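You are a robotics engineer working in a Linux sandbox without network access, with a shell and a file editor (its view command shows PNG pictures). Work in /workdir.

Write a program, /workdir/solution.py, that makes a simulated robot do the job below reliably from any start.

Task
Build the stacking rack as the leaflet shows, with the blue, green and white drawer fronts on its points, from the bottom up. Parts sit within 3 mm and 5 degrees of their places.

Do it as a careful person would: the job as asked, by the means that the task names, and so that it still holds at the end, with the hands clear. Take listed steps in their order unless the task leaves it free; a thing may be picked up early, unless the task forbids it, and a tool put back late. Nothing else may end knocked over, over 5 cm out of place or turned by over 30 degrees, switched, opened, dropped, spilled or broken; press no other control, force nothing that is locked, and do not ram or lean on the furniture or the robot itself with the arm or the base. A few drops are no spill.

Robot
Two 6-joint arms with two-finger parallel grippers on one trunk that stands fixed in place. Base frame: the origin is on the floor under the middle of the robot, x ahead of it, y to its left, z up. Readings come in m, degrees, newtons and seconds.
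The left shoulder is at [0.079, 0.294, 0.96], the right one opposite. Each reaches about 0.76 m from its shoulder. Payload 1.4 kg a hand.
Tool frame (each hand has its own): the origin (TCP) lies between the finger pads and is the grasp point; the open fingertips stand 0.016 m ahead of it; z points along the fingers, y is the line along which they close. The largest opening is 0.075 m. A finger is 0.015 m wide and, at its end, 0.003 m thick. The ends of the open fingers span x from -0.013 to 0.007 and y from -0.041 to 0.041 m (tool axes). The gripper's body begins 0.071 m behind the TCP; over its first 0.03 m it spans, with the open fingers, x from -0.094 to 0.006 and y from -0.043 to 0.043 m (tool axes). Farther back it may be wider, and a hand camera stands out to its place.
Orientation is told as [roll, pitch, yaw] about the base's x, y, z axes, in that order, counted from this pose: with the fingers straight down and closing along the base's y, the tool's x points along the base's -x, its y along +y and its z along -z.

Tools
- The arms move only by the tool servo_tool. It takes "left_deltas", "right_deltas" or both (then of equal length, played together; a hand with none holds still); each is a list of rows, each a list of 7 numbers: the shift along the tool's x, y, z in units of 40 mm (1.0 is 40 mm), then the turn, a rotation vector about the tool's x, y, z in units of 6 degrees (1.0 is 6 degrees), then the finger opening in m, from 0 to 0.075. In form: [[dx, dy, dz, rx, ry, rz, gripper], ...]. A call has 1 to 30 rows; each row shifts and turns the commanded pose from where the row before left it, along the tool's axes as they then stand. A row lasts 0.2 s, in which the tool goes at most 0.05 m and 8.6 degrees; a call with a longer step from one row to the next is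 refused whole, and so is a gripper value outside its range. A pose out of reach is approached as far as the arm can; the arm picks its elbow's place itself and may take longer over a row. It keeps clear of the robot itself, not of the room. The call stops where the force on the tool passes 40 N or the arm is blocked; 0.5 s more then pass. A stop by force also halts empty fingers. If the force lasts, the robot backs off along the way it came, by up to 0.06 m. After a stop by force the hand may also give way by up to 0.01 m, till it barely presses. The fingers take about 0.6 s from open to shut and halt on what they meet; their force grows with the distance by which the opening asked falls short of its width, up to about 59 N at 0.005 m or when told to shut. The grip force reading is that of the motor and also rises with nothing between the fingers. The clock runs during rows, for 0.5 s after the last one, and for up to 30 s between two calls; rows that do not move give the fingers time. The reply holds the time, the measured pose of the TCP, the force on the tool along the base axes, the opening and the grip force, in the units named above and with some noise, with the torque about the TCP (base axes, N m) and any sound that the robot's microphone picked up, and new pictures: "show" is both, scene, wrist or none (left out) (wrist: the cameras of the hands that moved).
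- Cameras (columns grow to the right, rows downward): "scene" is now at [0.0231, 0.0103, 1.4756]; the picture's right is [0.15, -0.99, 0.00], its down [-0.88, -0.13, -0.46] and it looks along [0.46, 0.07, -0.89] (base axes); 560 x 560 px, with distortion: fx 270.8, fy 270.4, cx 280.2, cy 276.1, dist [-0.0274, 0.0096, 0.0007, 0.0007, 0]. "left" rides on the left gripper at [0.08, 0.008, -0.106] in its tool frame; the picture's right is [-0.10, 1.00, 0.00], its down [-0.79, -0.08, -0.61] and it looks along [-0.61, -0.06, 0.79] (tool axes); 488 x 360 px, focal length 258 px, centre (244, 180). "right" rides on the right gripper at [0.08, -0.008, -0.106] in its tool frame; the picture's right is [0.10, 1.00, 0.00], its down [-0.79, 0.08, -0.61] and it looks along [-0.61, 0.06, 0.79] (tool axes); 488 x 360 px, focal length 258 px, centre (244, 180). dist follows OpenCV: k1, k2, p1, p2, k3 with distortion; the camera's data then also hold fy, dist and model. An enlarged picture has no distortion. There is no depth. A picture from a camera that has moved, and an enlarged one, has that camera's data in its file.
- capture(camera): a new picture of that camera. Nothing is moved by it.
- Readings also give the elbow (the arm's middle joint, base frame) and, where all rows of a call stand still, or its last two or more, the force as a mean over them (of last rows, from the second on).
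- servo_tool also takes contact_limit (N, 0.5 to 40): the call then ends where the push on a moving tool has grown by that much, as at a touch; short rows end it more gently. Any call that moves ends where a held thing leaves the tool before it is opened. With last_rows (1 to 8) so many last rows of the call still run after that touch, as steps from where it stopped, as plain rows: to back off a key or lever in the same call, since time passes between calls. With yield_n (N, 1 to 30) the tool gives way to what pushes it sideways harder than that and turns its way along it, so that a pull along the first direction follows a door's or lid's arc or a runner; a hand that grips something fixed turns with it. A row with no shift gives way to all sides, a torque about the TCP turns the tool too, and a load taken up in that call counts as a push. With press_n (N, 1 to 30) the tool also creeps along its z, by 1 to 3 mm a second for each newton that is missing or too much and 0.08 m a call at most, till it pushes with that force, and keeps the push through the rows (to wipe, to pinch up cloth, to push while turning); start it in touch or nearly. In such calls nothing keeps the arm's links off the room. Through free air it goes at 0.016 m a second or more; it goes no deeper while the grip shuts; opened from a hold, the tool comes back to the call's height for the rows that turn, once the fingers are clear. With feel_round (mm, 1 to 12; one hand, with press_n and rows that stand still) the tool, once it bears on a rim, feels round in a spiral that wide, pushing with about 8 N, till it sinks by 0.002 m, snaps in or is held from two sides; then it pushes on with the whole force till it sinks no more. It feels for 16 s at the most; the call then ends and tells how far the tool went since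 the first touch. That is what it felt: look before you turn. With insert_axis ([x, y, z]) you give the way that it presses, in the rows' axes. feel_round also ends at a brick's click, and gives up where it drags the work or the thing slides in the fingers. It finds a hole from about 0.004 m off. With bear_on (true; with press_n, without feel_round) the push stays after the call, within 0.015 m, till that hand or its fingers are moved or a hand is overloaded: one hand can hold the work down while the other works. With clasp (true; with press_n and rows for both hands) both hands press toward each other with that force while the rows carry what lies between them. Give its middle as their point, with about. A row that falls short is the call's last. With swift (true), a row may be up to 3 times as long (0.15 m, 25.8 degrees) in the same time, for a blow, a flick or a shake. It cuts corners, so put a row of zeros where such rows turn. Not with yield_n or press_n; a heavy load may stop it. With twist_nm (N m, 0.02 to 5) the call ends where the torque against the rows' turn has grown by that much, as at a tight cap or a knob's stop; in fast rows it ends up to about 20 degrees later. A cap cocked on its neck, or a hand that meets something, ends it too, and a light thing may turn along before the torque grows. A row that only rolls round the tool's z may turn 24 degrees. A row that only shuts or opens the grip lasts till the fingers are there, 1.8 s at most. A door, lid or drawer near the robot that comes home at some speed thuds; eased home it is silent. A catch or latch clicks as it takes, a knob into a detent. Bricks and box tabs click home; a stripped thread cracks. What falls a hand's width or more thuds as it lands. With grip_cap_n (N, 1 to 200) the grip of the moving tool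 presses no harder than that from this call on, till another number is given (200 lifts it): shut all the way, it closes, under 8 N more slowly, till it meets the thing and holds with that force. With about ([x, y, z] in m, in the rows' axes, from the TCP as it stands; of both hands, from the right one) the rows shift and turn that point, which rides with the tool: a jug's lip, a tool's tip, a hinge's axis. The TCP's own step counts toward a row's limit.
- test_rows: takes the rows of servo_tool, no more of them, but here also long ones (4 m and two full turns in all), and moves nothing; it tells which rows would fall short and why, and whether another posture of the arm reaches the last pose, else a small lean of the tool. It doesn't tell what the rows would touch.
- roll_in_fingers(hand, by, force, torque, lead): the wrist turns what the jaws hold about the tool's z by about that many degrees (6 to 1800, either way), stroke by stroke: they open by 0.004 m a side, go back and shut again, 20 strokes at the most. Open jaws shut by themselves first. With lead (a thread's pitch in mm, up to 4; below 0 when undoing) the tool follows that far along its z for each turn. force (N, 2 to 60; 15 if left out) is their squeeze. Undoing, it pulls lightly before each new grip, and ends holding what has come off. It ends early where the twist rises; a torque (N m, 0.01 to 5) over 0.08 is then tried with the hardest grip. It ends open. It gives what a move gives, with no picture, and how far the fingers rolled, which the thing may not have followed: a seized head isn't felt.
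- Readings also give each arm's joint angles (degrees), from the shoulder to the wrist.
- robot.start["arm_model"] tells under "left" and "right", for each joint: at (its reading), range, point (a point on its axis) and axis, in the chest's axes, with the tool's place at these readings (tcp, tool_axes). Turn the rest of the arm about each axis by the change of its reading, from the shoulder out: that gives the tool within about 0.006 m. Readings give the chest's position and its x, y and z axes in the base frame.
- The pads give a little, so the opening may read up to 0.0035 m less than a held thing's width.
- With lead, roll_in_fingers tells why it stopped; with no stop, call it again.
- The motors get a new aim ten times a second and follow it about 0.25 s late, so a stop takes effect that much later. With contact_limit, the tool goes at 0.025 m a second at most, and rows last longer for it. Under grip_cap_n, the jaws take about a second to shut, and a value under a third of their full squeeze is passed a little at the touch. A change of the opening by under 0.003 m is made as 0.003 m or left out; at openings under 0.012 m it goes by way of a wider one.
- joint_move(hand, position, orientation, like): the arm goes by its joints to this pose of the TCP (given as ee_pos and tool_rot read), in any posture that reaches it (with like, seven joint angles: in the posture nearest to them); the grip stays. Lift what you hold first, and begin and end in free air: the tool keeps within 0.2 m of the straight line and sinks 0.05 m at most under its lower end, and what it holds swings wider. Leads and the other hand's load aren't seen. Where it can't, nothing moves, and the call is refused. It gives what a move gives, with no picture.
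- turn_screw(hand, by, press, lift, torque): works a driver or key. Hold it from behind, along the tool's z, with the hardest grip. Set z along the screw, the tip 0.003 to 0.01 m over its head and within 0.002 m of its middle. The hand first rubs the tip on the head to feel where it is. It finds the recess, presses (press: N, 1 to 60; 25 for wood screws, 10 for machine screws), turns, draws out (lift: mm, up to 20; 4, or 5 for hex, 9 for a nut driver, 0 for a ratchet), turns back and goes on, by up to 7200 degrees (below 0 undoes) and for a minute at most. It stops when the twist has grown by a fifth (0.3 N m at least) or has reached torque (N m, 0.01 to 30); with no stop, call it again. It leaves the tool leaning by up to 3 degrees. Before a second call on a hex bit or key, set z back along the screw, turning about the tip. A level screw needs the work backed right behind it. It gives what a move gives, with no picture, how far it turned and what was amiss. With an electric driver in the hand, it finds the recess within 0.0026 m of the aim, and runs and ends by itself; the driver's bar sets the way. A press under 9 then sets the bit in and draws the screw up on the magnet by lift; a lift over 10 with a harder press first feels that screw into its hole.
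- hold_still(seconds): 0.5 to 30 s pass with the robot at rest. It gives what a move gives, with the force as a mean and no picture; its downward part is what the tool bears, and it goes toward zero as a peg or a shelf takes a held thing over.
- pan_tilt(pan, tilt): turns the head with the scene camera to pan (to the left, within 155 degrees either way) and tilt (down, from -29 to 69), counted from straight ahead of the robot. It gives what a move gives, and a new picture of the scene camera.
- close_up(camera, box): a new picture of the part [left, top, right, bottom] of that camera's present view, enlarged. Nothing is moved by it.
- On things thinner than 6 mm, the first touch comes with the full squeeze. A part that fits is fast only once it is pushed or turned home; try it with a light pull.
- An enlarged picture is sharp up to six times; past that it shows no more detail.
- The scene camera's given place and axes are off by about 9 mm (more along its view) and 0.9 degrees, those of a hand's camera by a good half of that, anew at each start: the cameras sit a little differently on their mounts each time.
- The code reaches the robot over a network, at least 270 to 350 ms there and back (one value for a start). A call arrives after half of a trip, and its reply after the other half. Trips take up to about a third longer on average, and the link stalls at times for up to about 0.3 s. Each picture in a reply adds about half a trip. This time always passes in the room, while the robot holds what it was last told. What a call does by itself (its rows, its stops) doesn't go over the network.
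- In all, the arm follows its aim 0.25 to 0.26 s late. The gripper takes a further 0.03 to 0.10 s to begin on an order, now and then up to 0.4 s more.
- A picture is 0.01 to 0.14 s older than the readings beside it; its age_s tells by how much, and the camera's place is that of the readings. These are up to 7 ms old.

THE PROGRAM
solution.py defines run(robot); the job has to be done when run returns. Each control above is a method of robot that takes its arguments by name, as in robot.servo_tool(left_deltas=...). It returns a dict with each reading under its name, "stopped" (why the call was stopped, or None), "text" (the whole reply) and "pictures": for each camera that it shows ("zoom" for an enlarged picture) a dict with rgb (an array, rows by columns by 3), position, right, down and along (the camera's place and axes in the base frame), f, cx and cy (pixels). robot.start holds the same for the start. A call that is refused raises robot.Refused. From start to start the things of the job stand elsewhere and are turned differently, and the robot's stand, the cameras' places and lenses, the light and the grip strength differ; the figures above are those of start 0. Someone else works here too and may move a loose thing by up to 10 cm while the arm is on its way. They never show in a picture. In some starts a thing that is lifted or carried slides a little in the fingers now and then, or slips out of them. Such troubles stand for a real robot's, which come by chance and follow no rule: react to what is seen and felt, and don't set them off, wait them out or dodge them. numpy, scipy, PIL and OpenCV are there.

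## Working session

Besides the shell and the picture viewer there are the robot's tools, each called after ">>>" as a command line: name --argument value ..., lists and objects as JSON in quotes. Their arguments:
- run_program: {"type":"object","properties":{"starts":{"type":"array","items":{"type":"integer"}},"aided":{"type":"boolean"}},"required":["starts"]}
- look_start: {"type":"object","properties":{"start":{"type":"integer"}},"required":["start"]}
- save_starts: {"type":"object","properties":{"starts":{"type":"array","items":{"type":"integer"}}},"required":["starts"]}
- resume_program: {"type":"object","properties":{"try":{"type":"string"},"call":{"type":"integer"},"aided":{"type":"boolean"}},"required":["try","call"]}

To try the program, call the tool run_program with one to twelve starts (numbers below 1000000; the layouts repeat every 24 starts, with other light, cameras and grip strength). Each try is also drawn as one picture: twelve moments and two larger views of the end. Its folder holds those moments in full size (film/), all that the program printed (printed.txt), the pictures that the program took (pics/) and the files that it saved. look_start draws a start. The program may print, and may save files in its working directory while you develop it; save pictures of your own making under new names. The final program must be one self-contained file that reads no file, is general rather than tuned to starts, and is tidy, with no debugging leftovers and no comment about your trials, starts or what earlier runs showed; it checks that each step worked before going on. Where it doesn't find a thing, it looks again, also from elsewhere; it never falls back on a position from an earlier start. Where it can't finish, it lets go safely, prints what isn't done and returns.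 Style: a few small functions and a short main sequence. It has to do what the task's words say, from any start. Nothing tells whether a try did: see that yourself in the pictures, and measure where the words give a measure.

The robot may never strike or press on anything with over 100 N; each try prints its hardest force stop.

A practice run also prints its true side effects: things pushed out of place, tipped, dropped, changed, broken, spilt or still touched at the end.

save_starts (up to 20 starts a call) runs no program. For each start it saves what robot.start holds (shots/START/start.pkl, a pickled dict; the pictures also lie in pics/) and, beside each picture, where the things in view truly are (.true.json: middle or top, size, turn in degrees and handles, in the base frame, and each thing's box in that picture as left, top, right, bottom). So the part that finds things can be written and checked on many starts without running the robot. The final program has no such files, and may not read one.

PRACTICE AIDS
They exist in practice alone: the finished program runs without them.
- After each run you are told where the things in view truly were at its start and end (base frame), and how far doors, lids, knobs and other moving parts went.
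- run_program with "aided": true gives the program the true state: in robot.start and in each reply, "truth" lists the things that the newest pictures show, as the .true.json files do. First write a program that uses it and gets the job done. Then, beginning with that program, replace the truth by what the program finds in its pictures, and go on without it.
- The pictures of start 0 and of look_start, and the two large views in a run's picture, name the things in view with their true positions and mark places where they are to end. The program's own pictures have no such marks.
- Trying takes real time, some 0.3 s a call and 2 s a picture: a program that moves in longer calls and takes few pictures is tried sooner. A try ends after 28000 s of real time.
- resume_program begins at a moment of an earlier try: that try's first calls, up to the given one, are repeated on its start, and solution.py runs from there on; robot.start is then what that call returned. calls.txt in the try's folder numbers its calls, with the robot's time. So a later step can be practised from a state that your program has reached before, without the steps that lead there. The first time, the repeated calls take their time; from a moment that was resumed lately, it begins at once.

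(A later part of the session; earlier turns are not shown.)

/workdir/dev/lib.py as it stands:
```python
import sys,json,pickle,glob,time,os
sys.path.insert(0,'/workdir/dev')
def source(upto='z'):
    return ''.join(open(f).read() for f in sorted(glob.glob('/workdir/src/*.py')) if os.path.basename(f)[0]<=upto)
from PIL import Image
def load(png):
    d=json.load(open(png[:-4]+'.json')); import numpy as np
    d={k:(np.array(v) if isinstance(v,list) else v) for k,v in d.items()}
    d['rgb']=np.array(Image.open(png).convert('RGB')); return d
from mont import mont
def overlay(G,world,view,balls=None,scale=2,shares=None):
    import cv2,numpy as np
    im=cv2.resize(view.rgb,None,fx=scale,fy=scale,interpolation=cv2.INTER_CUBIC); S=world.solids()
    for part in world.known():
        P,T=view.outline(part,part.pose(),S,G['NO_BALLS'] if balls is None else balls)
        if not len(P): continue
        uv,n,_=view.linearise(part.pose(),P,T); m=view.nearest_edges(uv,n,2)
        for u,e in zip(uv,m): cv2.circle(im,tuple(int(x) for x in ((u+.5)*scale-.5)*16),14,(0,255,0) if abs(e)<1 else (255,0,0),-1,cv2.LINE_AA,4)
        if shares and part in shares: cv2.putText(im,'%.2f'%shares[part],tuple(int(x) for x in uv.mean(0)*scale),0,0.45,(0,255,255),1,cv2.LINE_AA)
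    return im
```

```bash
cd /workdir; cat src/j_job.py; cat dev/hooks.py dev/full.py dev/ed.py dev/sm.sh
```

```text
# ---------------------------------------------------------------- the job

# Postures for learning an arm's errors: turn aside, distance, height, pitch, side tilt, roll.
SIGHTS = [(0, 0.30, 0.24, 0, 0, 0), (-20, 0.38, 0.19, 10, 15, 45), (20, 0.38, 0.19, 10, -15, -45),
          (0, 0.48, 0.17, 25, 0, 0), (0, 0.28, 0.15, 20, 0, 0)]
HANDY = 1.2         # the cost of the hardest seat, up to which the base stands well


class Job:
    """Decides what to do next. Each move's method does one thing, and gives True once nothing is left to do."""

    def __init__(self, robot):
        self.robot, self.world, self.head = robot, World(), None
        self.arms = [Arm(robot, self.world, side) for side in ('left', 'right')]
        self.base, self.site = self.world.base, None
        self.groups = leaflet()
        self.steps = [step for group in self.groups for step in group]
        self.random, self.failures = np.random.default_rng(0), 0

    # Looking

    def park(self, *but):
        for arm in self.arms:
            if arm not in but and np.abs(arm.q - arm.home).max() > 8 * DEG:
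                arm.travel(arm.home)

    def survey(self):
        """Looks over the table with the head, drops what is not in its place, and seeks what is missing."""
        world, first = self.world, self.head is None
        self.park()
        if first:
            self.robot.pan_tilt(pan=12, tilt=57)
        view = head_view(self.robot, world, self.head)
        self.head = view.camera
        for part, share in world.observe(view, limit=2).items():
            part.found = part.fitted or share > 0.4
        for name in LOOKS:
            if first and name == 'post' and self.base.found:
                map_table(world, view)
                detect(world, view, name)
                map_table(world, view)
            detect(world, view, name)
        for part in world.parts:
            part.misses = 0

    def calibrate(self, arm):
        """Looks at the parts from several postures, which tells the arm's and its camera's errors."""
        places = np.array([part.pose()[:2, 3] for part in self.world.known()]) - arm.linkage.hub[:2]
        ahead = bearing((places / norm(places)[:, None] ** 4).sum(0))
        self.park(arm)
        for aside, distance, height, pitch, tilt, roll in SIGHTS:
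            pose = (shift(*arm.linkage.hub[:2], self.world.table.pose()[2, 3] + height) @ turn(2, ahead + aside * DEG)
                    @ shift(distance) @ turn(1, np.pi - pitch * DEG) @ turn(0, tilt * DEG) @ turn(2, roll * DEG))
            arm.look(arm.travel(arm.joints(pose), show=True), limit=0.7)

    # Weighing the choices

    def scene(self, part, keep=()):
        """Everything but the part; loose parts can be put aside unless they are to be kept."""
        movable = self.world.loose(part, *keep)
        return Scene(self.world, [other.placed() for other in self.world.known(part, *movable)], movable)

    def rack_pose(self):
        return self.base.pose() if self.site is None else self.site

    def rack(self, last):
        """The rack as it will stand when that step's turn has come."""
        earlier = self.steps[:self.steps.index(last)]
        return [(self.base.shape, self.rack_pose()), *((SHAPES[step.kind], self.rack_pose() @ step.seat) for step in earlier)]

    def last_step(self, part):
        return [step for step in self.steps if step.name == part.name][-1]

    def picks(self, part, scene, grips=None):
        """The costs of taking the part; after failures they are shuffled a little, so that other ways get tried."""
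        costs = grip_costs(self.arms, grips or GRIPS[part.kind], part.pose(), scene, taking=True)
        return costs + 0.6 * self.failures * self.random.random(costs.shape)

    def seat_costs(self, step, scene):
        pose = shift(z=step.drop) @ self.rack_pose() @ step.seat
        return grip_costs(self.arms, GRIPS[step.kind], pose, scene, rise=step.depth - step.drop + 0.014, gape=step.gape)

    def find_spot(self, part, grips, picks, avoid=NO_BALLS, step=None):
        """The best place on the table for the part: the cost of getting it there and onward, the pose, the hold."""
        step = step or self.last_step(part)
        others = [other.placed() for other in self.world.known(part)]
        now, later = Scene(self.world, others), Scene(self.world, others + self.rack(step))
        seats = np.minimum(self.seat_costs(step, Scene(self.world, self.rack(step))).min(1, keepdims=True), ASIDE + 2)
        spots, gaps = free_spots(self.world, part.shape, later.fixed, avoid, self.random)

        def costs(i, now=None, later=None):
            there = grip_costs(self.arms, grips, spots[i], now, useful=picks.min(1)).min(-2, keepdims=True)
            onward = (grip_costs(self.arms, GRIPS[part.kind], spots[i], later, taking=True) + seats).min()
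            return picks + there + onward + 3 * np.exp(-gaps[i] / 0.015)

        rough = np.array([costs(i).min() for i in range(len(spots))])
        best = np.inf, None, None
        for i in np.argsort(rough)[:60]:
            if rough[i] < best[0] - 0.4:
                hold = Hold(self.arms, grips, costs(i, now, later))
                best = min(best, (hold.cost, spots[i], hold), key=lambda option: option[0])
        return best

    def plan_pull(self, rail, scene):
        """The best way to rake the rail into reach: cost, hold on the tie, tie, point, heading, way, space."""
        shares, pulls = np.linspace(0, 1, 5), []
        for arm, point in itertools.product(self.arms, np.outer(POINTS, X[:2]) * MM):
            out = (rail.pose() @ shift(*point))[:2, 3] - arm.linkage.hub[:2]
            for aside, length in itertools.product((-60, -30, 0, 30, 60), (0.05, 0.1, 0.16)) if norm(out) < 0.85 else ():
                way = -length * turn(2, bearing(out) + aside * DEG)[:3, 0]
                poses = np.array([trail(rail.pose(), point, way, slowness)[2::2] for slowness in (0.11, 0.3)])
                swept = ground(rail.shape, poses.reshape(-1, 4, 4), 10 * MM)
                cost = scene.ground_cost(swept) + 5 * length + abs(aside) / 90
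                if np.isfinite(cost):
                    cost += np.mean([min(grip_costs(self.arms, GRIPS['rail'], pose, scene, True).min(), 3 * ASIDE)
                                     for pose in poses[:, -1]])
                    pulls.append((cost, arm, point, bearing(out), way, swept))
        best = (np.inf,)
        for tie in (part for part in self.world.loose() if part.kind == 'tie'):
            picks = self.picks(tie, self.scene(tie, [rail]), RAKES)
            rest = Scene(self.world, scene.placed, [part for part in scene.movable if part is not tie])
            for cost, arm, point, ahead, way, swept in sorted(pulls, key=lambda option: option[0]):
                for heading in ahead + np.array([0, -25, 25]) * DEG if cost + picks.min() < best[0] else ():
                    ties = shift(*np.outer(way, shares)) @ hook_pose(rail.pose(), point, heading)
                    held = place_balls(ties, tie.shape.ground + [0, 0, 0, 3 * MM])
                    costs = grip_costs(self.arms, RAKES, ties, rest)[:, :, :1].max(0) + picks
                    costs[1 - self.arms.index(arm)] = np.inf
                    hold = Hold(self.arms, RAKES, costs + cost + rest.ground_cost(held.reshape(-1, 4)))
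                    if hold.cost < best[0]:
                        space = np.r_[swept, held.reshape(-1, 4), hold.space(ties @ hold.turn)]
                        best = hold.cost, hold, tie, point, heading, way, space
        return best

    def plan_site(self):
        """The best way to pull the base by a pin to where its seats are in easy reach: cost, path, hold, space."""
        start, scene, grips = self.base.pose(), self.scene(self.base), GRIPS['base']
        ways = np.outer(np.geomspace(0.03, 0.3, 10), turn(2, np.arange(0, 360, 15) * DEG)[:, :3, 0]).reshape(-1, 3)
        picks, best = self.picks(self.base, scene), (np.inf,)
        for pin in np.array(PINS) * MM:
            at_pin = np.where(norm((grips.turns[:, None] @ grips.poses)[..., :2, 3] - pin) < MM, picks, np.inf)
            paths = trail(start, pin, ways, 0.22)
            costs = np.array([scene.ground_cost(ground(self.base.shape, path[1:], 14 * MM)) for path in paths]) / 2
            free = np.isfinite(costs)
            sites = self.site_costs(paths[free, -2:]).max(1)
            costs[free] += 8 * norm(ways[free]) + 2 * sites + 2 * (sites > HANDY)
            for i in np.argsort(costs)[:30]:
                if costs[i] + at_pin.min() < best[0] - 0.2:
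                    along = grip_costs(self.arms, grips, paths[i, 2::3], scene, useful=at_pin.min(1)).max(0)
                    hold = Hold(self.arms, grips, costs[i] + at_pin + along)
                    if hold.cost < best[0]:
                        space = np.r_[hold.space(paths[i]), ground(self.base.shape, paths[i, 1:], 14 * MM)]
                        best = hold.cost, paths[i], hold, space
        return best

    def site_costs(self, sites):
        """How awkward the hardest of the top seats is, for each pose of the base; failing all else, nearer is better."""
        worst = 0
        for step in self.steps[-5:]:
            grips = GRIPS[step.kind]
            costs = grip_costs(self.arms[:1], grips, sites @ step.seat, useful=[np.where(grips.costs < 1.5, 0, np.inf)],
                               rise=step.depth + 0.014)
            worst = np.maximum(worst, (costs + grips.costs).min((-3, -2, -1)))
        return np.minimum(worst, 15 * norm(sites[..., :2, 3] - self.arms[0].linkage.hub[:2]))

    # Moves

    def clear(self, scene, space, keep, avoid=NO_BALLS):
        """Puts aside one of the parts that stand in the space. Gives True if there was none."""
        blockers = scene.blockers(space)
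        if blockers:
            part = min(blockers, key=lambda part: self.picks(part, self.scene(part, keep)).min())
            self.put_aside(part, keep, np.r_[avoid, space])
        return not blockers

    def put_aside(self, part, keep=(), avoid=NO_BALLS, step=None):
        scene = self.scene(part, keep)
        picks = self.picks(part, scene)
        if not np.isfinite(picks.min()):
            return self.rake(part, keep, avoid)
        cost, spot, hold = self.find_spot(part, GRIPS[part.kind], picks, avoid, step)
        if not np.isfinite(cost):
            raise Trouble(f'there is no room to put the {part.name} aside')
        if self.clear(scene, hold.entry_space(part.pose()), (*keep, part), avoid):
            self.park(hold.arm)
            take(hold, part)
            set_down(hold.arm, spot)

    def lay_down(self, arm, avoid=NO_BALLS):
        """Puts what the arm holds on the best free spot."""
        part = arm.held
        grips = Grips(part.kind, len(GRIPS[part.kind].turns), [(invert(part.local), np.eye(4)[None], arm.width, arm.width, 0.0)])
        picks = np.where([[[other is arm]] for other in self.arms], 0, np.inf)
        cost, spot, _ = self.find_spot(part, grips, picks, avoid)
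        if not np.isfinite(cost):
            raise Trouble(f'there is no room to put the {part.name} down')
        set_down(arm, spot)

    def rake(self, rail, keep=(), avoid=NO_BALLS):
        """Pulls a rail that is out of reach nearer, with a tie for a hook."""
        plan = self.plan_pull(rail, self.scene(rail, keep)) if rail.kind == 'rail' else (np.inf,)
        if not np.isfinite(plan[0]):
            raise Trouble(f'a {rail.name} is out of reach')
        _, hold, tie, point, heading, way, space = plan
        if self.clear(self.scene(tie, (*keep, rail)), np.r_[space, hold.entry_space(tie.pose())], (*keep, rail, tie), avoid):
            self.park(hold.arm)
            take(hold, tie)
            pull(hold.arm, rail, point, heading, way)
            self.lay_down(hold.arm, np.r_[avoid, space])

    def move_base(self):
        """Slides the base to where the arm reaches all of its seats."""
        self.site = None
        if self.site_costs(self.base.pose()) < HANDY + 0.3:
            return True
        plan = self.plan_site()
        if not np.isfinite(plan[0]):
            raise Trouble('the base cannot be brought into reach')
        _, path, hold, space = plan
        self.site = path[-1]
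        if self.clear(self.scene(self.base), space, ()):
            self.park(hold.arm)
            drag(hold, self.base, path)

    def cut_off(self, part):
        """Whether the growing rack will stand in the way of fetching the part."""
        scene = Scene(self.world, self.rack(self.last_step(part)))
        return (grip_costs(self.arms, GRIPS[part.kind], part.pose(), scene, taking=True).min() > ASIDE
                and (part.kind != 'rail' or self.plan_pull(part, scene)[0] > 2.5 * ASIDE))

    def rescue(self):
        """Moves a part away that the growing rack would cut off."""
        part = next(filter(self.cut_off, self.world.loose()), None)
        return part is None or self.put_aside(part)

    def fit(self, group):
        """Works toward the group's next step, the farthest first."""
        left = [step for step in group if not step.part]
        if not left:
            return True
        step = max(left, key=lambda step: norm((self.base.pose() @ step.seat)[:2, 3] - self.arms[0].linkage.hub[:2]))
        stock = [part for part in self.world.loose() if part.name == step.name]
        if not stock:
            raise Trouble(f'no {step.name} is to be seen')
        grips, options = GRIPS[step.kind], []
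        later = Scene(self.world, self.rack(self.last_step(stock[0])))
        for part in stock:
            scene = self.scene(part)
            picks, seats = self.picks(part, scene), self.seat_costs(step, scene)
            hold = Hold(self.arms, grips, picks + seats.min(1, keepdims=True))
            urgent = grip_costs(self.arms, grips, part.pose(), later, taking=True).min() > ASIDE
            cost = min(hold.cost, picks.min() + ASIDE + 1.5) - 2 * urgent
            options.append((cost, part, scene, hold, Hold(self.arms, grips, hold.only(seats)), picks.min()))
        cost, part, scene, hold, seated, pick = min(options, key=lambda option: option[0])
        if not np.isfinite(cost):
            return self.rake(min(stock, key=lambda part: min(norm(part.pose()[:2, 3] - arm.linkage.hub[:2]) for arm in self.arms)))
        if hold.cost > pick + ASIDE + 1.5:
            return self.put_aside(part, step=step)
        seat = shift(z=step.drop) @ self.base.pose() @ step.seat
        space = np.r_[hold.entry_space(part.pose()), seated.space(seat, step.gape), ground(part.shape, seat[None], 0)]
        if self.clear(scene, space, (part,)):
            self.park(hold.arm)
            take(hold, part)
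            self.mount(hold.arm, step)

    def mount(self, arm, step):
        """Puts the held part on the rack, and sees that it sits right."""
        part, base = arm.held, self.base
        self.world.belief.loosen(base, spread(0.4, 0.4, 0, 0, 0, 0.15))
        seat = put(arm, base, step.seat, 1.4 * MM, step.depth, step.drop, step.gape)
        release(arm, base, seat, UNSURE, step.gape)
        aside, height = misfit(part, base.pose() @ seat)
        if part.kind in ('rail', 'tie') and aside < 3 * MM and 2 * MM < height < step.depth - 2 * MM:
            hold = Hold(self.arms, PRESSES, self.picks(part, self.scene(part, self.world.parts), PRESSES))
            if np.isfinite(hold.cost):
                self.park(hold.arm)
                press(hold, part, base.pose() @ seat)
                aside, height = misfit(part, base.pose() @ seat)
        if aside > 5 * MM or height > 2.5 * MM:
            raise Trouble(f'the {part.name} does not sit right')
        if step.depth:
            part.attach(base, base.pose() @ seat, PINNED, base.pose() @ seat)
        step.part, part.fitted, self.failures = part, True, 0

    def true_up(self, step):
        """Looks at a fitted front from above, and shifts it if it is off its middle."""
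        front = step.part
        picks = self.picks(front, self.scene(front, self.world.parts))
        hold = Hold(self.arms, GRIPS['front'], picks)
        if not np.isfinite(hold.cost):
            raise Trouble(f'the {front.name} is out of reach')
        self.park(hold.arm)
        self.world.belief.loosen(front, spread(1, 1, 0.3, 0.1, 0.1, 0.5))
        check_place(hold.arm, approach(hold.arm, front.pose() @ hold.entry, 0.08, 0.06), front)
        miss = (invert(front.local) @ step.seat)[:3, 3]
        if norm(miss[:2]) < 1.6 * MM:
            return True
        closing = (GRIPS['front'].turns[:, None] @ GRIPS['front'].poses)[..., :3, 1]
        hold = Hold(self.arms, GRIPS['front'], picks + 4 * norm(np.cross(closing, unit(miss * (X + Y)))))
        self.park(hold.arm)
        centre(hold, front, self.base.pose() @ step.seat)

    def recover(self):
        """Frees the hands after a move that failed, and looks again."""
        for arm in self.arms:
            if arm.held and arm.width < 5 * MM:
                arm.held.found, arm.held = False, None
            if np.abs(arm.q - arm.home).max() > 8 * DEG:
                arm.rise(0.04)
            if arm.held:
                self.lay_down(arm)

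    def repeat(self, move, *arguments):
        """Makes the move until nothing is left for it to do."""
        for _ in range(30):
            try:
                if self.failures:
                    self.recover()
                if any(part.misses > 1 or not part.found for part in self.world.parts if not part.fitted):
                    self.survey()
                if move(*arguments):
                    return
            except (Trouble, self.robot.Refused) as trouble:
                print(trouble)
                self.failures += 1
                if self.failures > 6:
                    raise
        raise Trouble('the work makes no headway')


def run(robot):
    job = Job(robot)
    job.survey()
    for arm in job.arms[::-1]:
        job.calibrate(arm)
    build(job)


def build(job):
    if not job.steps[0].part:
        job.repeat(job.move_base)
    for group in job.groups:
        if group is not job.groups[0]:
            job.repeat(job.rescue)
        job.repeat(job.fit, group)
        if group[0].kind in ('front', 'tie'):
            job.repeat(job.true_up, [step for step in job.steps if step.part and step.kind == 'front'][-1])
    job.park()


# ======================= development hooks
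import pickle as _pk, time as _tm, os as _os, traceback as _tb
np.set_printoptions(precision=2, suppress=True, linewidth=200)
_LOG = open('dev.log', 'w') if not globals().get('REPLAY') else None
def log(*a):
    print('[%d]' % Rec.n, *a, file=_LOG, flush=True)
class Rec:
    n = 0
    def __init__(s, robot):
        s._r = robot; s.start = robot.start; s.Refused = robot.Refused; s.truth = robot.start.get('truth')
        s._f = open('calls.pkl', 'wb') if not globals().get('REPLAY') else None
        s._save('start', {}, robot.start); Rec.me = s
    def _save(s, name, k, r):
        if s._f:
            r = dict(r)
            if 'pictures' in r: r['pictures'] = {c: {a: b for a, b in p.items() if a != 'rgb'} for c, p in r['pictures'].items()}
            _pk.dump((name, k, r), s._f); s._f.flush()
    def __getattr__(s, name):
        def f(**k):
            r = getattr(s._r, name)(**k); Rec.n += 1; s._save(name, k, r); s.last = r
            if r.get('truth'): s.truth = r['truth']
            if r.get('stopped') or 'sound' in r.get('text', ''): log('STOP/SOUND', r.get('stopped'), [l for l in r['text'].split('\n') if 'sound' in l])
            return r
        return f
_observe = World.observe
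def observe(self, view, balls=NO_BALLS, doubts=(), limit=0.5):
    before = view.camera.pose(); held = [p for p in self.known() if isinstance(p.parent, Arm)]; hb = [p.local for p in held]
    out = _observe(self, view, balls, doubts, limit); d = to_step(invert(before) @ view.camera.pose())
    log('  see cam%.1fmm/%.2f' % (norm(d[:3]) / MM, norm(d[3:]) / DEG), ' '.join('%s%s:%.2f' % ('*' * (p in doubts), tag(p), s) for p, s in out.items()),
        *['inhand %s' % (to_step(invert(b) @ p.local) / [MM, MM, MM, DEG, DEG, DEG]).round(1) for p, b in zip(held, hb)])
    if globals().get('ON_VIEW'): ON_VIEW(self, view, balls, out)
    return out
World.observe = observe
def tag(p): return p.name[:2] + str(p.slot.start // 6 - 1)
class _P(_pk.Pickler):
    def persistent_id(s, o):
        if isinstance(o, type) and globals().get(o.__name__) is o: return o.__name__
        if isinstance(o, Rec): return 'ROBOT'
class _U(_pk.Unpickler):
    def persistent_load(s, i): return getattr(Rec, 'me', None) if i == 'ROBOT' else globals()[i]
def snapshot(job):
    if not globals().get('REPLAY'):
        _os.makedirs('snap', exist_ok=True)
        with open('snap/%04d.pkl' % (Rec.n + Rec.base), 'wb') as f: _P(f).dump(job)
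def restore(path):
    with open(path, 'rb') as f: return _U(f).load()
Rec.base = 0

def _say(name,text):
    f=globals()[name]
    def g(*a,**k):
        log('>>',name,text(*a,**k),'t=%.0f'%Rec.me.last.get('time',0) if hasattr(Rec.me,'_r') and 'last' in vars(Rec.me) else ''); return f(*a,**k)
    globals()[name]=g
def _pitch(T): return np.degrees(np.arccos(-T[2,2]))
_say('clasp',lambda hold,part:'%s %s cost %.1f skew %d pitch %.0f at %s grip %s'%(hold.arm.side,tag(part),hold.cost,hold.span>hold.width,_pitch(part.pose()@hold.pose),part.pose()[:3,3].round(3),(hold.pose[:3,3]/MM).round()))
_say('put',lambda arm,frame,seat,*a,**k:'%s %s'%(tag(arm.held),(frame.pose()@seat)[:3,3].round(3)))
_say('pull',lambda arm,rail,p,h,way:'%s %s %s'%(tag(rail),p,way))
_say('drag',lambda hold,part,P:(lambda goal:'%s %d'%((goal-part.pose())[:3,3],(bearing(goal[:,0])-bearing(part.pose()[:,0]))/DEG))(P[-1]))
_say('press',lambda hold,part,seat:tag(part))
_say('release',lambda arm,*a,**k:'width %.1f'%(arm.width/MM))
_misfit=misfit
def misfit(part,seat):
    out=_misfit(part,seat); log('  misfit %.1f %.1f'%(out[0]/MM,out[1]/MM)); return out
_print=print
def print(*a,**k):
    if 'file' not in k: log('!!',*a); a=('[%d]'%Rec.n,*a)
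    _print(*a,**k)
def _snap(name):
    f=getattr(Job,name)
    def g(self,*a,**k):
        snapshot(self); t=_tm.process_time(); log('==',name,'done',sum(bool(s.part) for s in self.steps)); return f(self,*a,**k)
    setattr(Job,name,g)
_say('centre',lambda hold,f,seat:'%s'%((seat-f.pose())[:3,3]/MM))
for _n in ('true_up','fit','move_base','rescue','survey'): _snap(_n)
_run=run
RESUME=None
def run(robot):
    robot=Rec(robot)
    try:
        if RESUME:
            job=restore(RESUME); Rec.base=int(RESUME[-8:-4]); build(job)
        else: _run(robot)
    except Exception:
        log(_tb.format_exc()); print('CRASH',_tb.format_exc()[-200:])
    finally:
        log('END calls',Rec.n,'cpu %.0f'%_tm.process_time())
def sub(f,a,b,n=1):
    import glob
    p=glob.glob(f'/workdir/src/{f}_*.py')[0]; s=open(p).read()
    assert s.count(a)>=1,(f,a[:60]); assert n==0 or s.count(a)==n,(f,s.count(a),a[:60]); open(p,'w').write(s.replace(a,b))
def swap(f,start,end,new):
    """replaces from the start marker up to (not including) the end marker; end None = end of file"""
    import glob
    p=glob.glob(f'/workdir/src/{f}_*.py')[0]; s=open(p).read(); i=s.index(start); j=len(s) if end is None else s.index(end,i+1)
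    open(p,'w').write(s[:i]+new+s[j:])
#!/bin/bash
# short story of runs
for d in /workdir/runs/$1; do echo "=== $(basename $d)"; python3 - $d <<'P'
import sys,re
out=[];n=0
for l in open(sys.argv[1]+'/dev.log'):
    m=re.match(r'\[(\d+)\] (.*)',l)
    if not m: continue
    n,t=m.groups(); w=t.split()
    if w[:2]==['>>','clasp']: out.append('\n'*0+'[%s]%s:%s%s'%(n,w[2][0].upper(),w[3],'s'*int(w[7])))
    elif w[:2]==['>>','put']: out.append('>'); tries=0
    elif w[:1]==['misfit']: out[-1]+='.'; last=w[1]+'/'+w[2]
    elif w[:2] in(['>>','drag'],['>>','pull'],['>>','press'],['>>','centre']): out.append('[%s]'%n+t[3:].upper().split('T=')[0])
    elif w[:1]==['!!']: out.append('[%s]'%n+t)
    elif w[:2]==['==','survey']: out.append('S')
    elif w[0] in('STOP/SOUND','END','FINAL'): out.append('[%s]'%n+t[:150])
print(' '.join(out))
P
done
```

View /workdir/runs/017_start107/film.png

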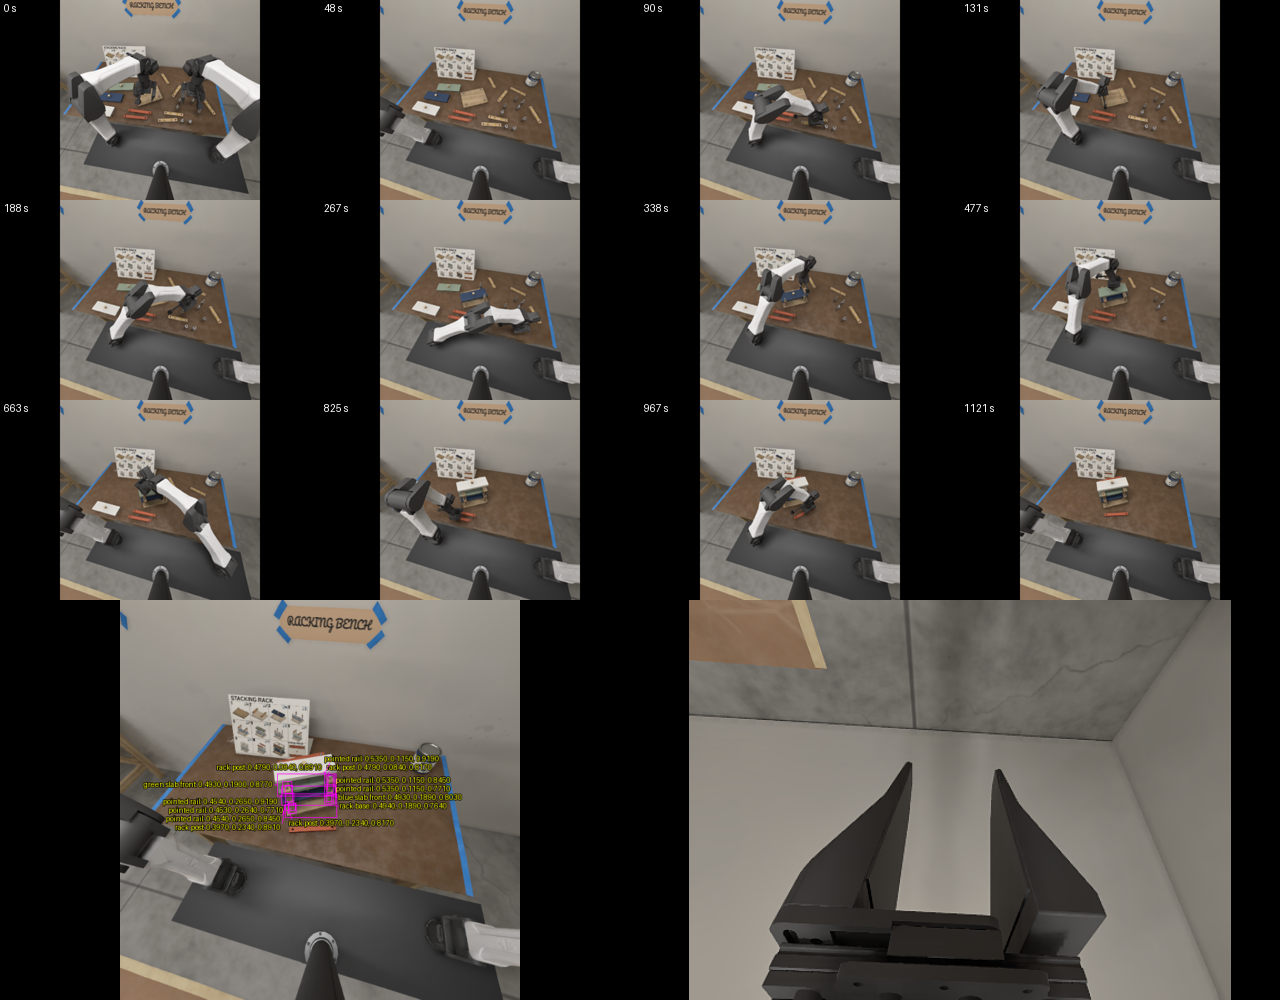

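```bash
cd /workdir; ls runs/017_start107 runs/017_start107/film; cd dev; ./sm.sh '017*'; cat replay.py
```

```text
runs/017_start107:
calls.pkl
calls.txt
dev.log
film
film.png
pics
printed.txt
snap
solution.py

runs/017_start107/film:
00_0s.png
01_48s.png
02_90s.png
03_131s.png
04_188s.png
05_267s.png
06_338s.png
07_477s.png
08_663s.png
09_825s.png
10_967s.png
11_1121s.png
=== 017_start101
S [20]L:ti4 >.. [30]DRAG [-0.03  0.07 -0.  ] -35  [30]L:ba0 S [62]L:ra10 >.... S [81]L:ra11 [87]STOP/SOUND stopped in row 9 (left hand): the held thing left the tool; the commanded pose is now the measured one [] [88]!! the left arm was stopped: stopped in row 9 (left hand): the held thing left the tool; the commanded pose is now the measured one S [96]L:ra11 >... [107]L:bl1 >.... [119]L:po15 >... [129]L:po16 >.... [140]L:po12 >... [151]L:po13 >.... [162]L:ra6 >.... [175]L:ra8 >.... [188]L:gr2 >..... [202]CENTRE [-4.17 -1.31  0.92]  [211]CENTRE [-1.87  0.03  0.11]  [219]CENTRE [-2.28 -0.12  0.44]  [228]CENTRE [-2.09 -0.24  0.17]  [235]CENTRE [-1.62 -0.33  0.12]  [242]L:po17 >...... [256]L:po19 >..... [269]L:po18 >..... [282]L:po14 >.... [295]L:ti4 [301]END calls 301 cpu 49
=== 017_start106
S [20]L:ti4 >........... [42]!! the tie does not go home >.......... [59]!! the tie does not go home >.......... [76]!! the tie does not go home >.......... [93]!! the tie does not go home >.......... [110]!! the tie does not go home >... [117]DRAG [-0.05 -0.01 -0.  ] 19  [117]L:ba0 S [151]L:ra11 >.... [164]L:ra7 >.... [175]L:bl1 >.... [188]L:po17 >.... [203]R:po12 >... [215]L:po14 >... [228]R:po16 >......... [245]R:ra10 >.... [256]R:ra6 >.... [271]L:gr2 >.... [287]R:po13 >... [297]R:po19 >..... [312]L:po15 >.... [326]R:po18 >........ [343]R:ti5 [349]END calls 349 cpu 58
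=== 017_start107
S [20]L:ra11 >..... [34]L:ra7 >... [44]L:bl1 >.... [59]L:po13 >.... [70]L:po18 >..... [83]L:po12 >... [94]L:po19 >... [104]L:ra10 >.... [117]R:ra6 >.... [131]L:gr2 >... [143]CENTRE [3.18 0.21 1.67]  [151]CENTRE [ 2.93 -0.36  0.06]  [159]L:po15 >... [172]R:po17 >...... [188]L:po14 >..... [204]R:po16 >..... [217]R:ra8 >..... [230]R:ra9 >....... [248]L:wh3 >.... [260]L:ti5 >....... [275]L:ti4 >.................. [305]!! the tie does not go home >.. [311]L:ti4 >.................. [341]!! the tie does not go home >.... [349]L:ti4 >.... [361]CENTRE [ 3.43  1.8  -0.56]  [370]END calls 370 cpu 48
=== 017_start97
S [20]L:ti4 >.......... [41]!! the tie does not go home >.......... [58]!! the tie does not go home >.......... [75]!! the tie does not go home >........... [93]!! the tie does not go home >.......... [110]!! the tie does not go home >....... [123]DRAG [-0.09 -0.03 -0.  ] 31  [123]L:ba0 [124]!! the base is not where it was expected S [132]DRAG [-0.06 -0.02  0.  ] 17  [132]L:ba0 S [165]L:ra11 >............ [189]!! the rail does not go home [189]END calls 189 cpu 29
"""replay.py RUN [experiment files] ; env SHOW=call numbers, QUIET"""
from lib import *
import numpy as np
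class End(BaseException): pass
class Fake:
    class Refused(Exception): pass
    def __init__(s,d):
        s.d=d;f=open(d+'/calls.pkl','rb');s.calls=[]
        try:
            while 1: s.calls.append(pickle.load(f))
        except (EOFError,pickle.UnpicklingError): pass
        s.files={};it={c:iter(sorted(glob.glob(f'{d}/pics/*_{c}.png'),key=lambda f:int(os.path.basename(f).split('_')[0]))) for c in ('left','right','scene','zoom')}
        for n,c in enumerate(s.calls):
            for cam in c[2].get('pictures') or {}: s.files[n,cam]=next(it[cam],None)
        s.n=0;s.start=s.get(0);s.strict=True
    def get(s,n):
        r=dict(s.calls[n][2])
        if r.get('pictures'):
            r['pictures']={c:dict(p,rgb=np.array(Image.open(s.files[n,c]).convert('RGB'))) for c,p in r['pictures'].items()}
        return r
    def __getattr__(s,name):
        def f(**k):
            s.n+=1
            if s.n>=len(s.calls) or s.n>int(os.environ.get('UPTO',1e9)): raise End
            if s.calls[s.n][0]!=name or set(k)!=set(s.calls[s.n][1]) or k.get('show')!=s.calls[s.n][1].get('show'): print('DIVERGED at',s.n,name,s.calls[s.n][0]); raise End
            return s.get(s.n)
        return f
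def replay(run,src=None,on_view=None,quiet=False):
    d=glob.glob(f'/workdir/runs/{run}')[0]; G={'REPLAY':True,'ON_VIEW':on_view and (lambda *a:on_view(G,*a))}
    exec(compile(src or open(d+'/solution.py').read(),'solution.py','exec'),G)
    if quiet: G['log']=lambda *a:None
    try: G["run"](Fake(d))
    except Exception as e: print("TROUBLE",repr(e))
    except End: pass
    return G
if __name__=='__main__':
    show=[int(x) for x in os.environ.get('SHOW','').split()];ims=[];lab=[]
    if show: os.environ.setdefault('UPTO',str(max(show)))
    def on_view(G,world,view,balls,out):
        if G['Rec'].n in show: ims.append(overlay(G,world,view,balls,float(os.environ.get('SC',1.6)) if view.size[0]<600 else 1,out));lab.append(G['Rec'].n)
    src=source()+''.join(open('/workdir/dev/'+f).read() for f in sys.argv[2:]) if len(sys.argv)>2 else None
    replay(sys.argv[1],src,on_view,bool(os.environ.get('QUIET',show)))
    if ims: mont(ims,'/workdir/v/a.png',min(len(ims),int(os.environ.get('COLS',2))),1,lab)
```

```bash
cd /workdir; awk -F'[][]' '$2>=338' runs/017_start107/dev.log | cut -c1-220; cat runs/017_start107/printed.txt; sed -n 345,372p runs/017_start107/calls.txt | cut -c1-200
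```

```text
[338]   see cam0.2mm/0.09 wh3:0.06 ti5:0.59 po15:0.00 *ti4:0.90 inhand [-0.1  0.   0.   0.  -0.  -0. ]
[338]   misfit 3.4 23.1
[339]   see cam0.0mm/0.04 wh3:0.08 ti5:0.62 po15:0.09 bl1:0.40 *ti4:0.90 inhand [-0.1  0.  -0.1  0.   0.   0. ]
[339]   misfit 2.5 23.7
[340]   see cam0.0mm/0.00 wh3:0.24 ti5:0.00 po15:0.00 *ti4:0.90 inhand [-0.   0.  -0.  -0.  -0.2 -0. ]
[340]   misfit 5.7 15.9
[341]   see cam0.9mm/0.33 wh3:0.21 ti5:0.35 po15:0.00 po18:0.65 *ti4:0.90 inhand [-0.  0. -0. -0. -0.  0.]
[341] !! the tie does not go home
[342] >> put ti4 [0.37 0.51 0.74] t=1036
[343]   see cam0.0mm/0.00 *ti4:0.90 inhand [-0.  -0.   0.1 -0.  -0.1 -0. ]
[344]   see cam0.0mm/0.00 *ti4:0.90 inhand [-0.   0.   0.2  0.   0.1 -0. ]
[344]   misfit 7.6 -0.9
[345]   see cam0.0mm/0.00 *ti4:0.91 inhand [ 0.   0.   0.1  0.  -0.  -0. ]
[345]   misfit 2.3 2.5
[346]   see cam0.0mm/0.00 *ti4:0.91 inhand [ 0. -0.  0.  0. -0. -0.]
[346]   misfit 0.8 5.3
[347]   see cam0.0mm/0.00 *ti4:0.91 inhand [-0.2  0.  -0.   0.  -0.1 -0. ]
[347]   misfit 0.6 -2.4
[347] >> release width 23.0 t=1054
[349]   see cam1.7mm/0.42 *ti4:0.97
[349] == fit done 18
[349] >> clasp left ti4 cost 0.7 skew 0 pitch 10 at [0.37 0.51 0.74] grip [-2.  0. 23.] t=1059
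[350]   see cam1.0mm/0.24 *ti4:0.97
[351]   see cam0.6mm/0.08 *ti4:0.97
[354]   see cam0.0mm/0.00 *ti4:0.98 inhand [-0.3  0.2 -0.9 -0.   0.   0.1]
[354] >> put ti4 [0.43 0.16 0.92] t=1070
[355]   see cam1.4mm/0.15 wh3:0.58 ti5:0.22 po15:0.50 *ti4:0.94 inhand [-0.3  0.  -0.  -0.  -0.1 -0. ]
[356]   see cam0.8mm/0.33 wh3:0.61 ti5:0.29 po15:0.35 *ti4:0.98 inhand [-0.1  0.  -0.1 -0.   0.   0. ]
[356]   misfit 2.4 22.5
[357]   see cam0.5mm/0.10 wh3:0.49 ti5:0.25 bl1:1.00 po15:0.50 *ti4:0.97 inhand [-0.   0.  -0.1 -0.1  0.1  0. ]
[357]   misfit 0.1 20.3
[358]   see cam0.7mm/0.17 wh3:0.72 ti5:0.29 po15:0.56 *ti4:0.97 inhand [-0.1  0.  -0.1 -0.   0.1  0. ]
[358]   misfit 1.1 13.3
[358] >> release width 23.0 t=1085
[360]   see cam1.3mm/0.34 wh3:0.95 ti5:0.85 po17:0.65 po15:0.81 *ti4:0.68
[360]   misfit 1.6 -3.7
[360] == fit done 19
[360] == true_up done 19
[361]   see cam1.1mm/0.24 ti5:0.79 ti4:0.58 po14:0.88 po17:0.77 po15:0.79 *wh3:0.95
[361] >> centre [ 3.43  1.8  -0.56] t=1093
[362]   see cam1.8mm/0.34 ti5:0.77 ti4:0.37 po15:0.69 po17:0.79 *wh3:0.95
[363]   see cam1.1mm/0.11 ti5:0.77 ti4:0.24 po15:0.78 po17:0.77 *wh3:0.88
[364]   see cam0.3mm/0.04 ti5:0.75 ti4:0.22 po15:0.71 po17:0.80 *wh3:0.90
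[368]   see cam1.8mm/0.17 ti5:0.81 ti4:0.29 po15:0.78 po17:0.76 *wh3:0.94
[368] == true_up done 19
[369]   see cam0.6mm/0.10 ti5:0.85 ti4:0.27 po17:0.81 po14:0.87 po15:0.83 *wh3:0.95
[370] END calls 370 cpu 48
[305] the tie does not go home
[341] the tie does not go home
345 1049.5 s servo_tool
346 1052.3 s servo_tool
347 1054.2 s servo_tool
348 1056.2 s servo_tool
349 1059.0 s servo_tool
350 1060.9 s servo_tool
351 1064.0 s servo_tool
352 1066.0 s servo_tool
353 1067.7 s servo_tool
354 1070.3 s servo_tool
355 1077.2 s servo_tool
356 1080.2 s servo_tool
357 1083.1 s servo_tool
358 1085.4 s servo_tool
359 1087.2 s servo_tool
360 1090.1 s servo_tool
361 1093.2 s servo_tool
362 1096.5 s servo_tool
363 1099.6 s servo_tool
364 1102.5 s servo_tool
365 1104.7 s servo_tool
366 1106.5 s servo_tool
367 1108.1 s servo_tool
368 1111.0 s servo_tool
369 1114.1 s servo_tool
370 1120.4 s servo_tool
```

```bash
cd /workdir/dev; SC=1.0 COLS=4 SHOW="350 351 354 355 356 357 358 359 360 361 362 363" python3 replay.py 017_start107
```

```text
[305] the tie does not go home
[341] the tie does not go home
```

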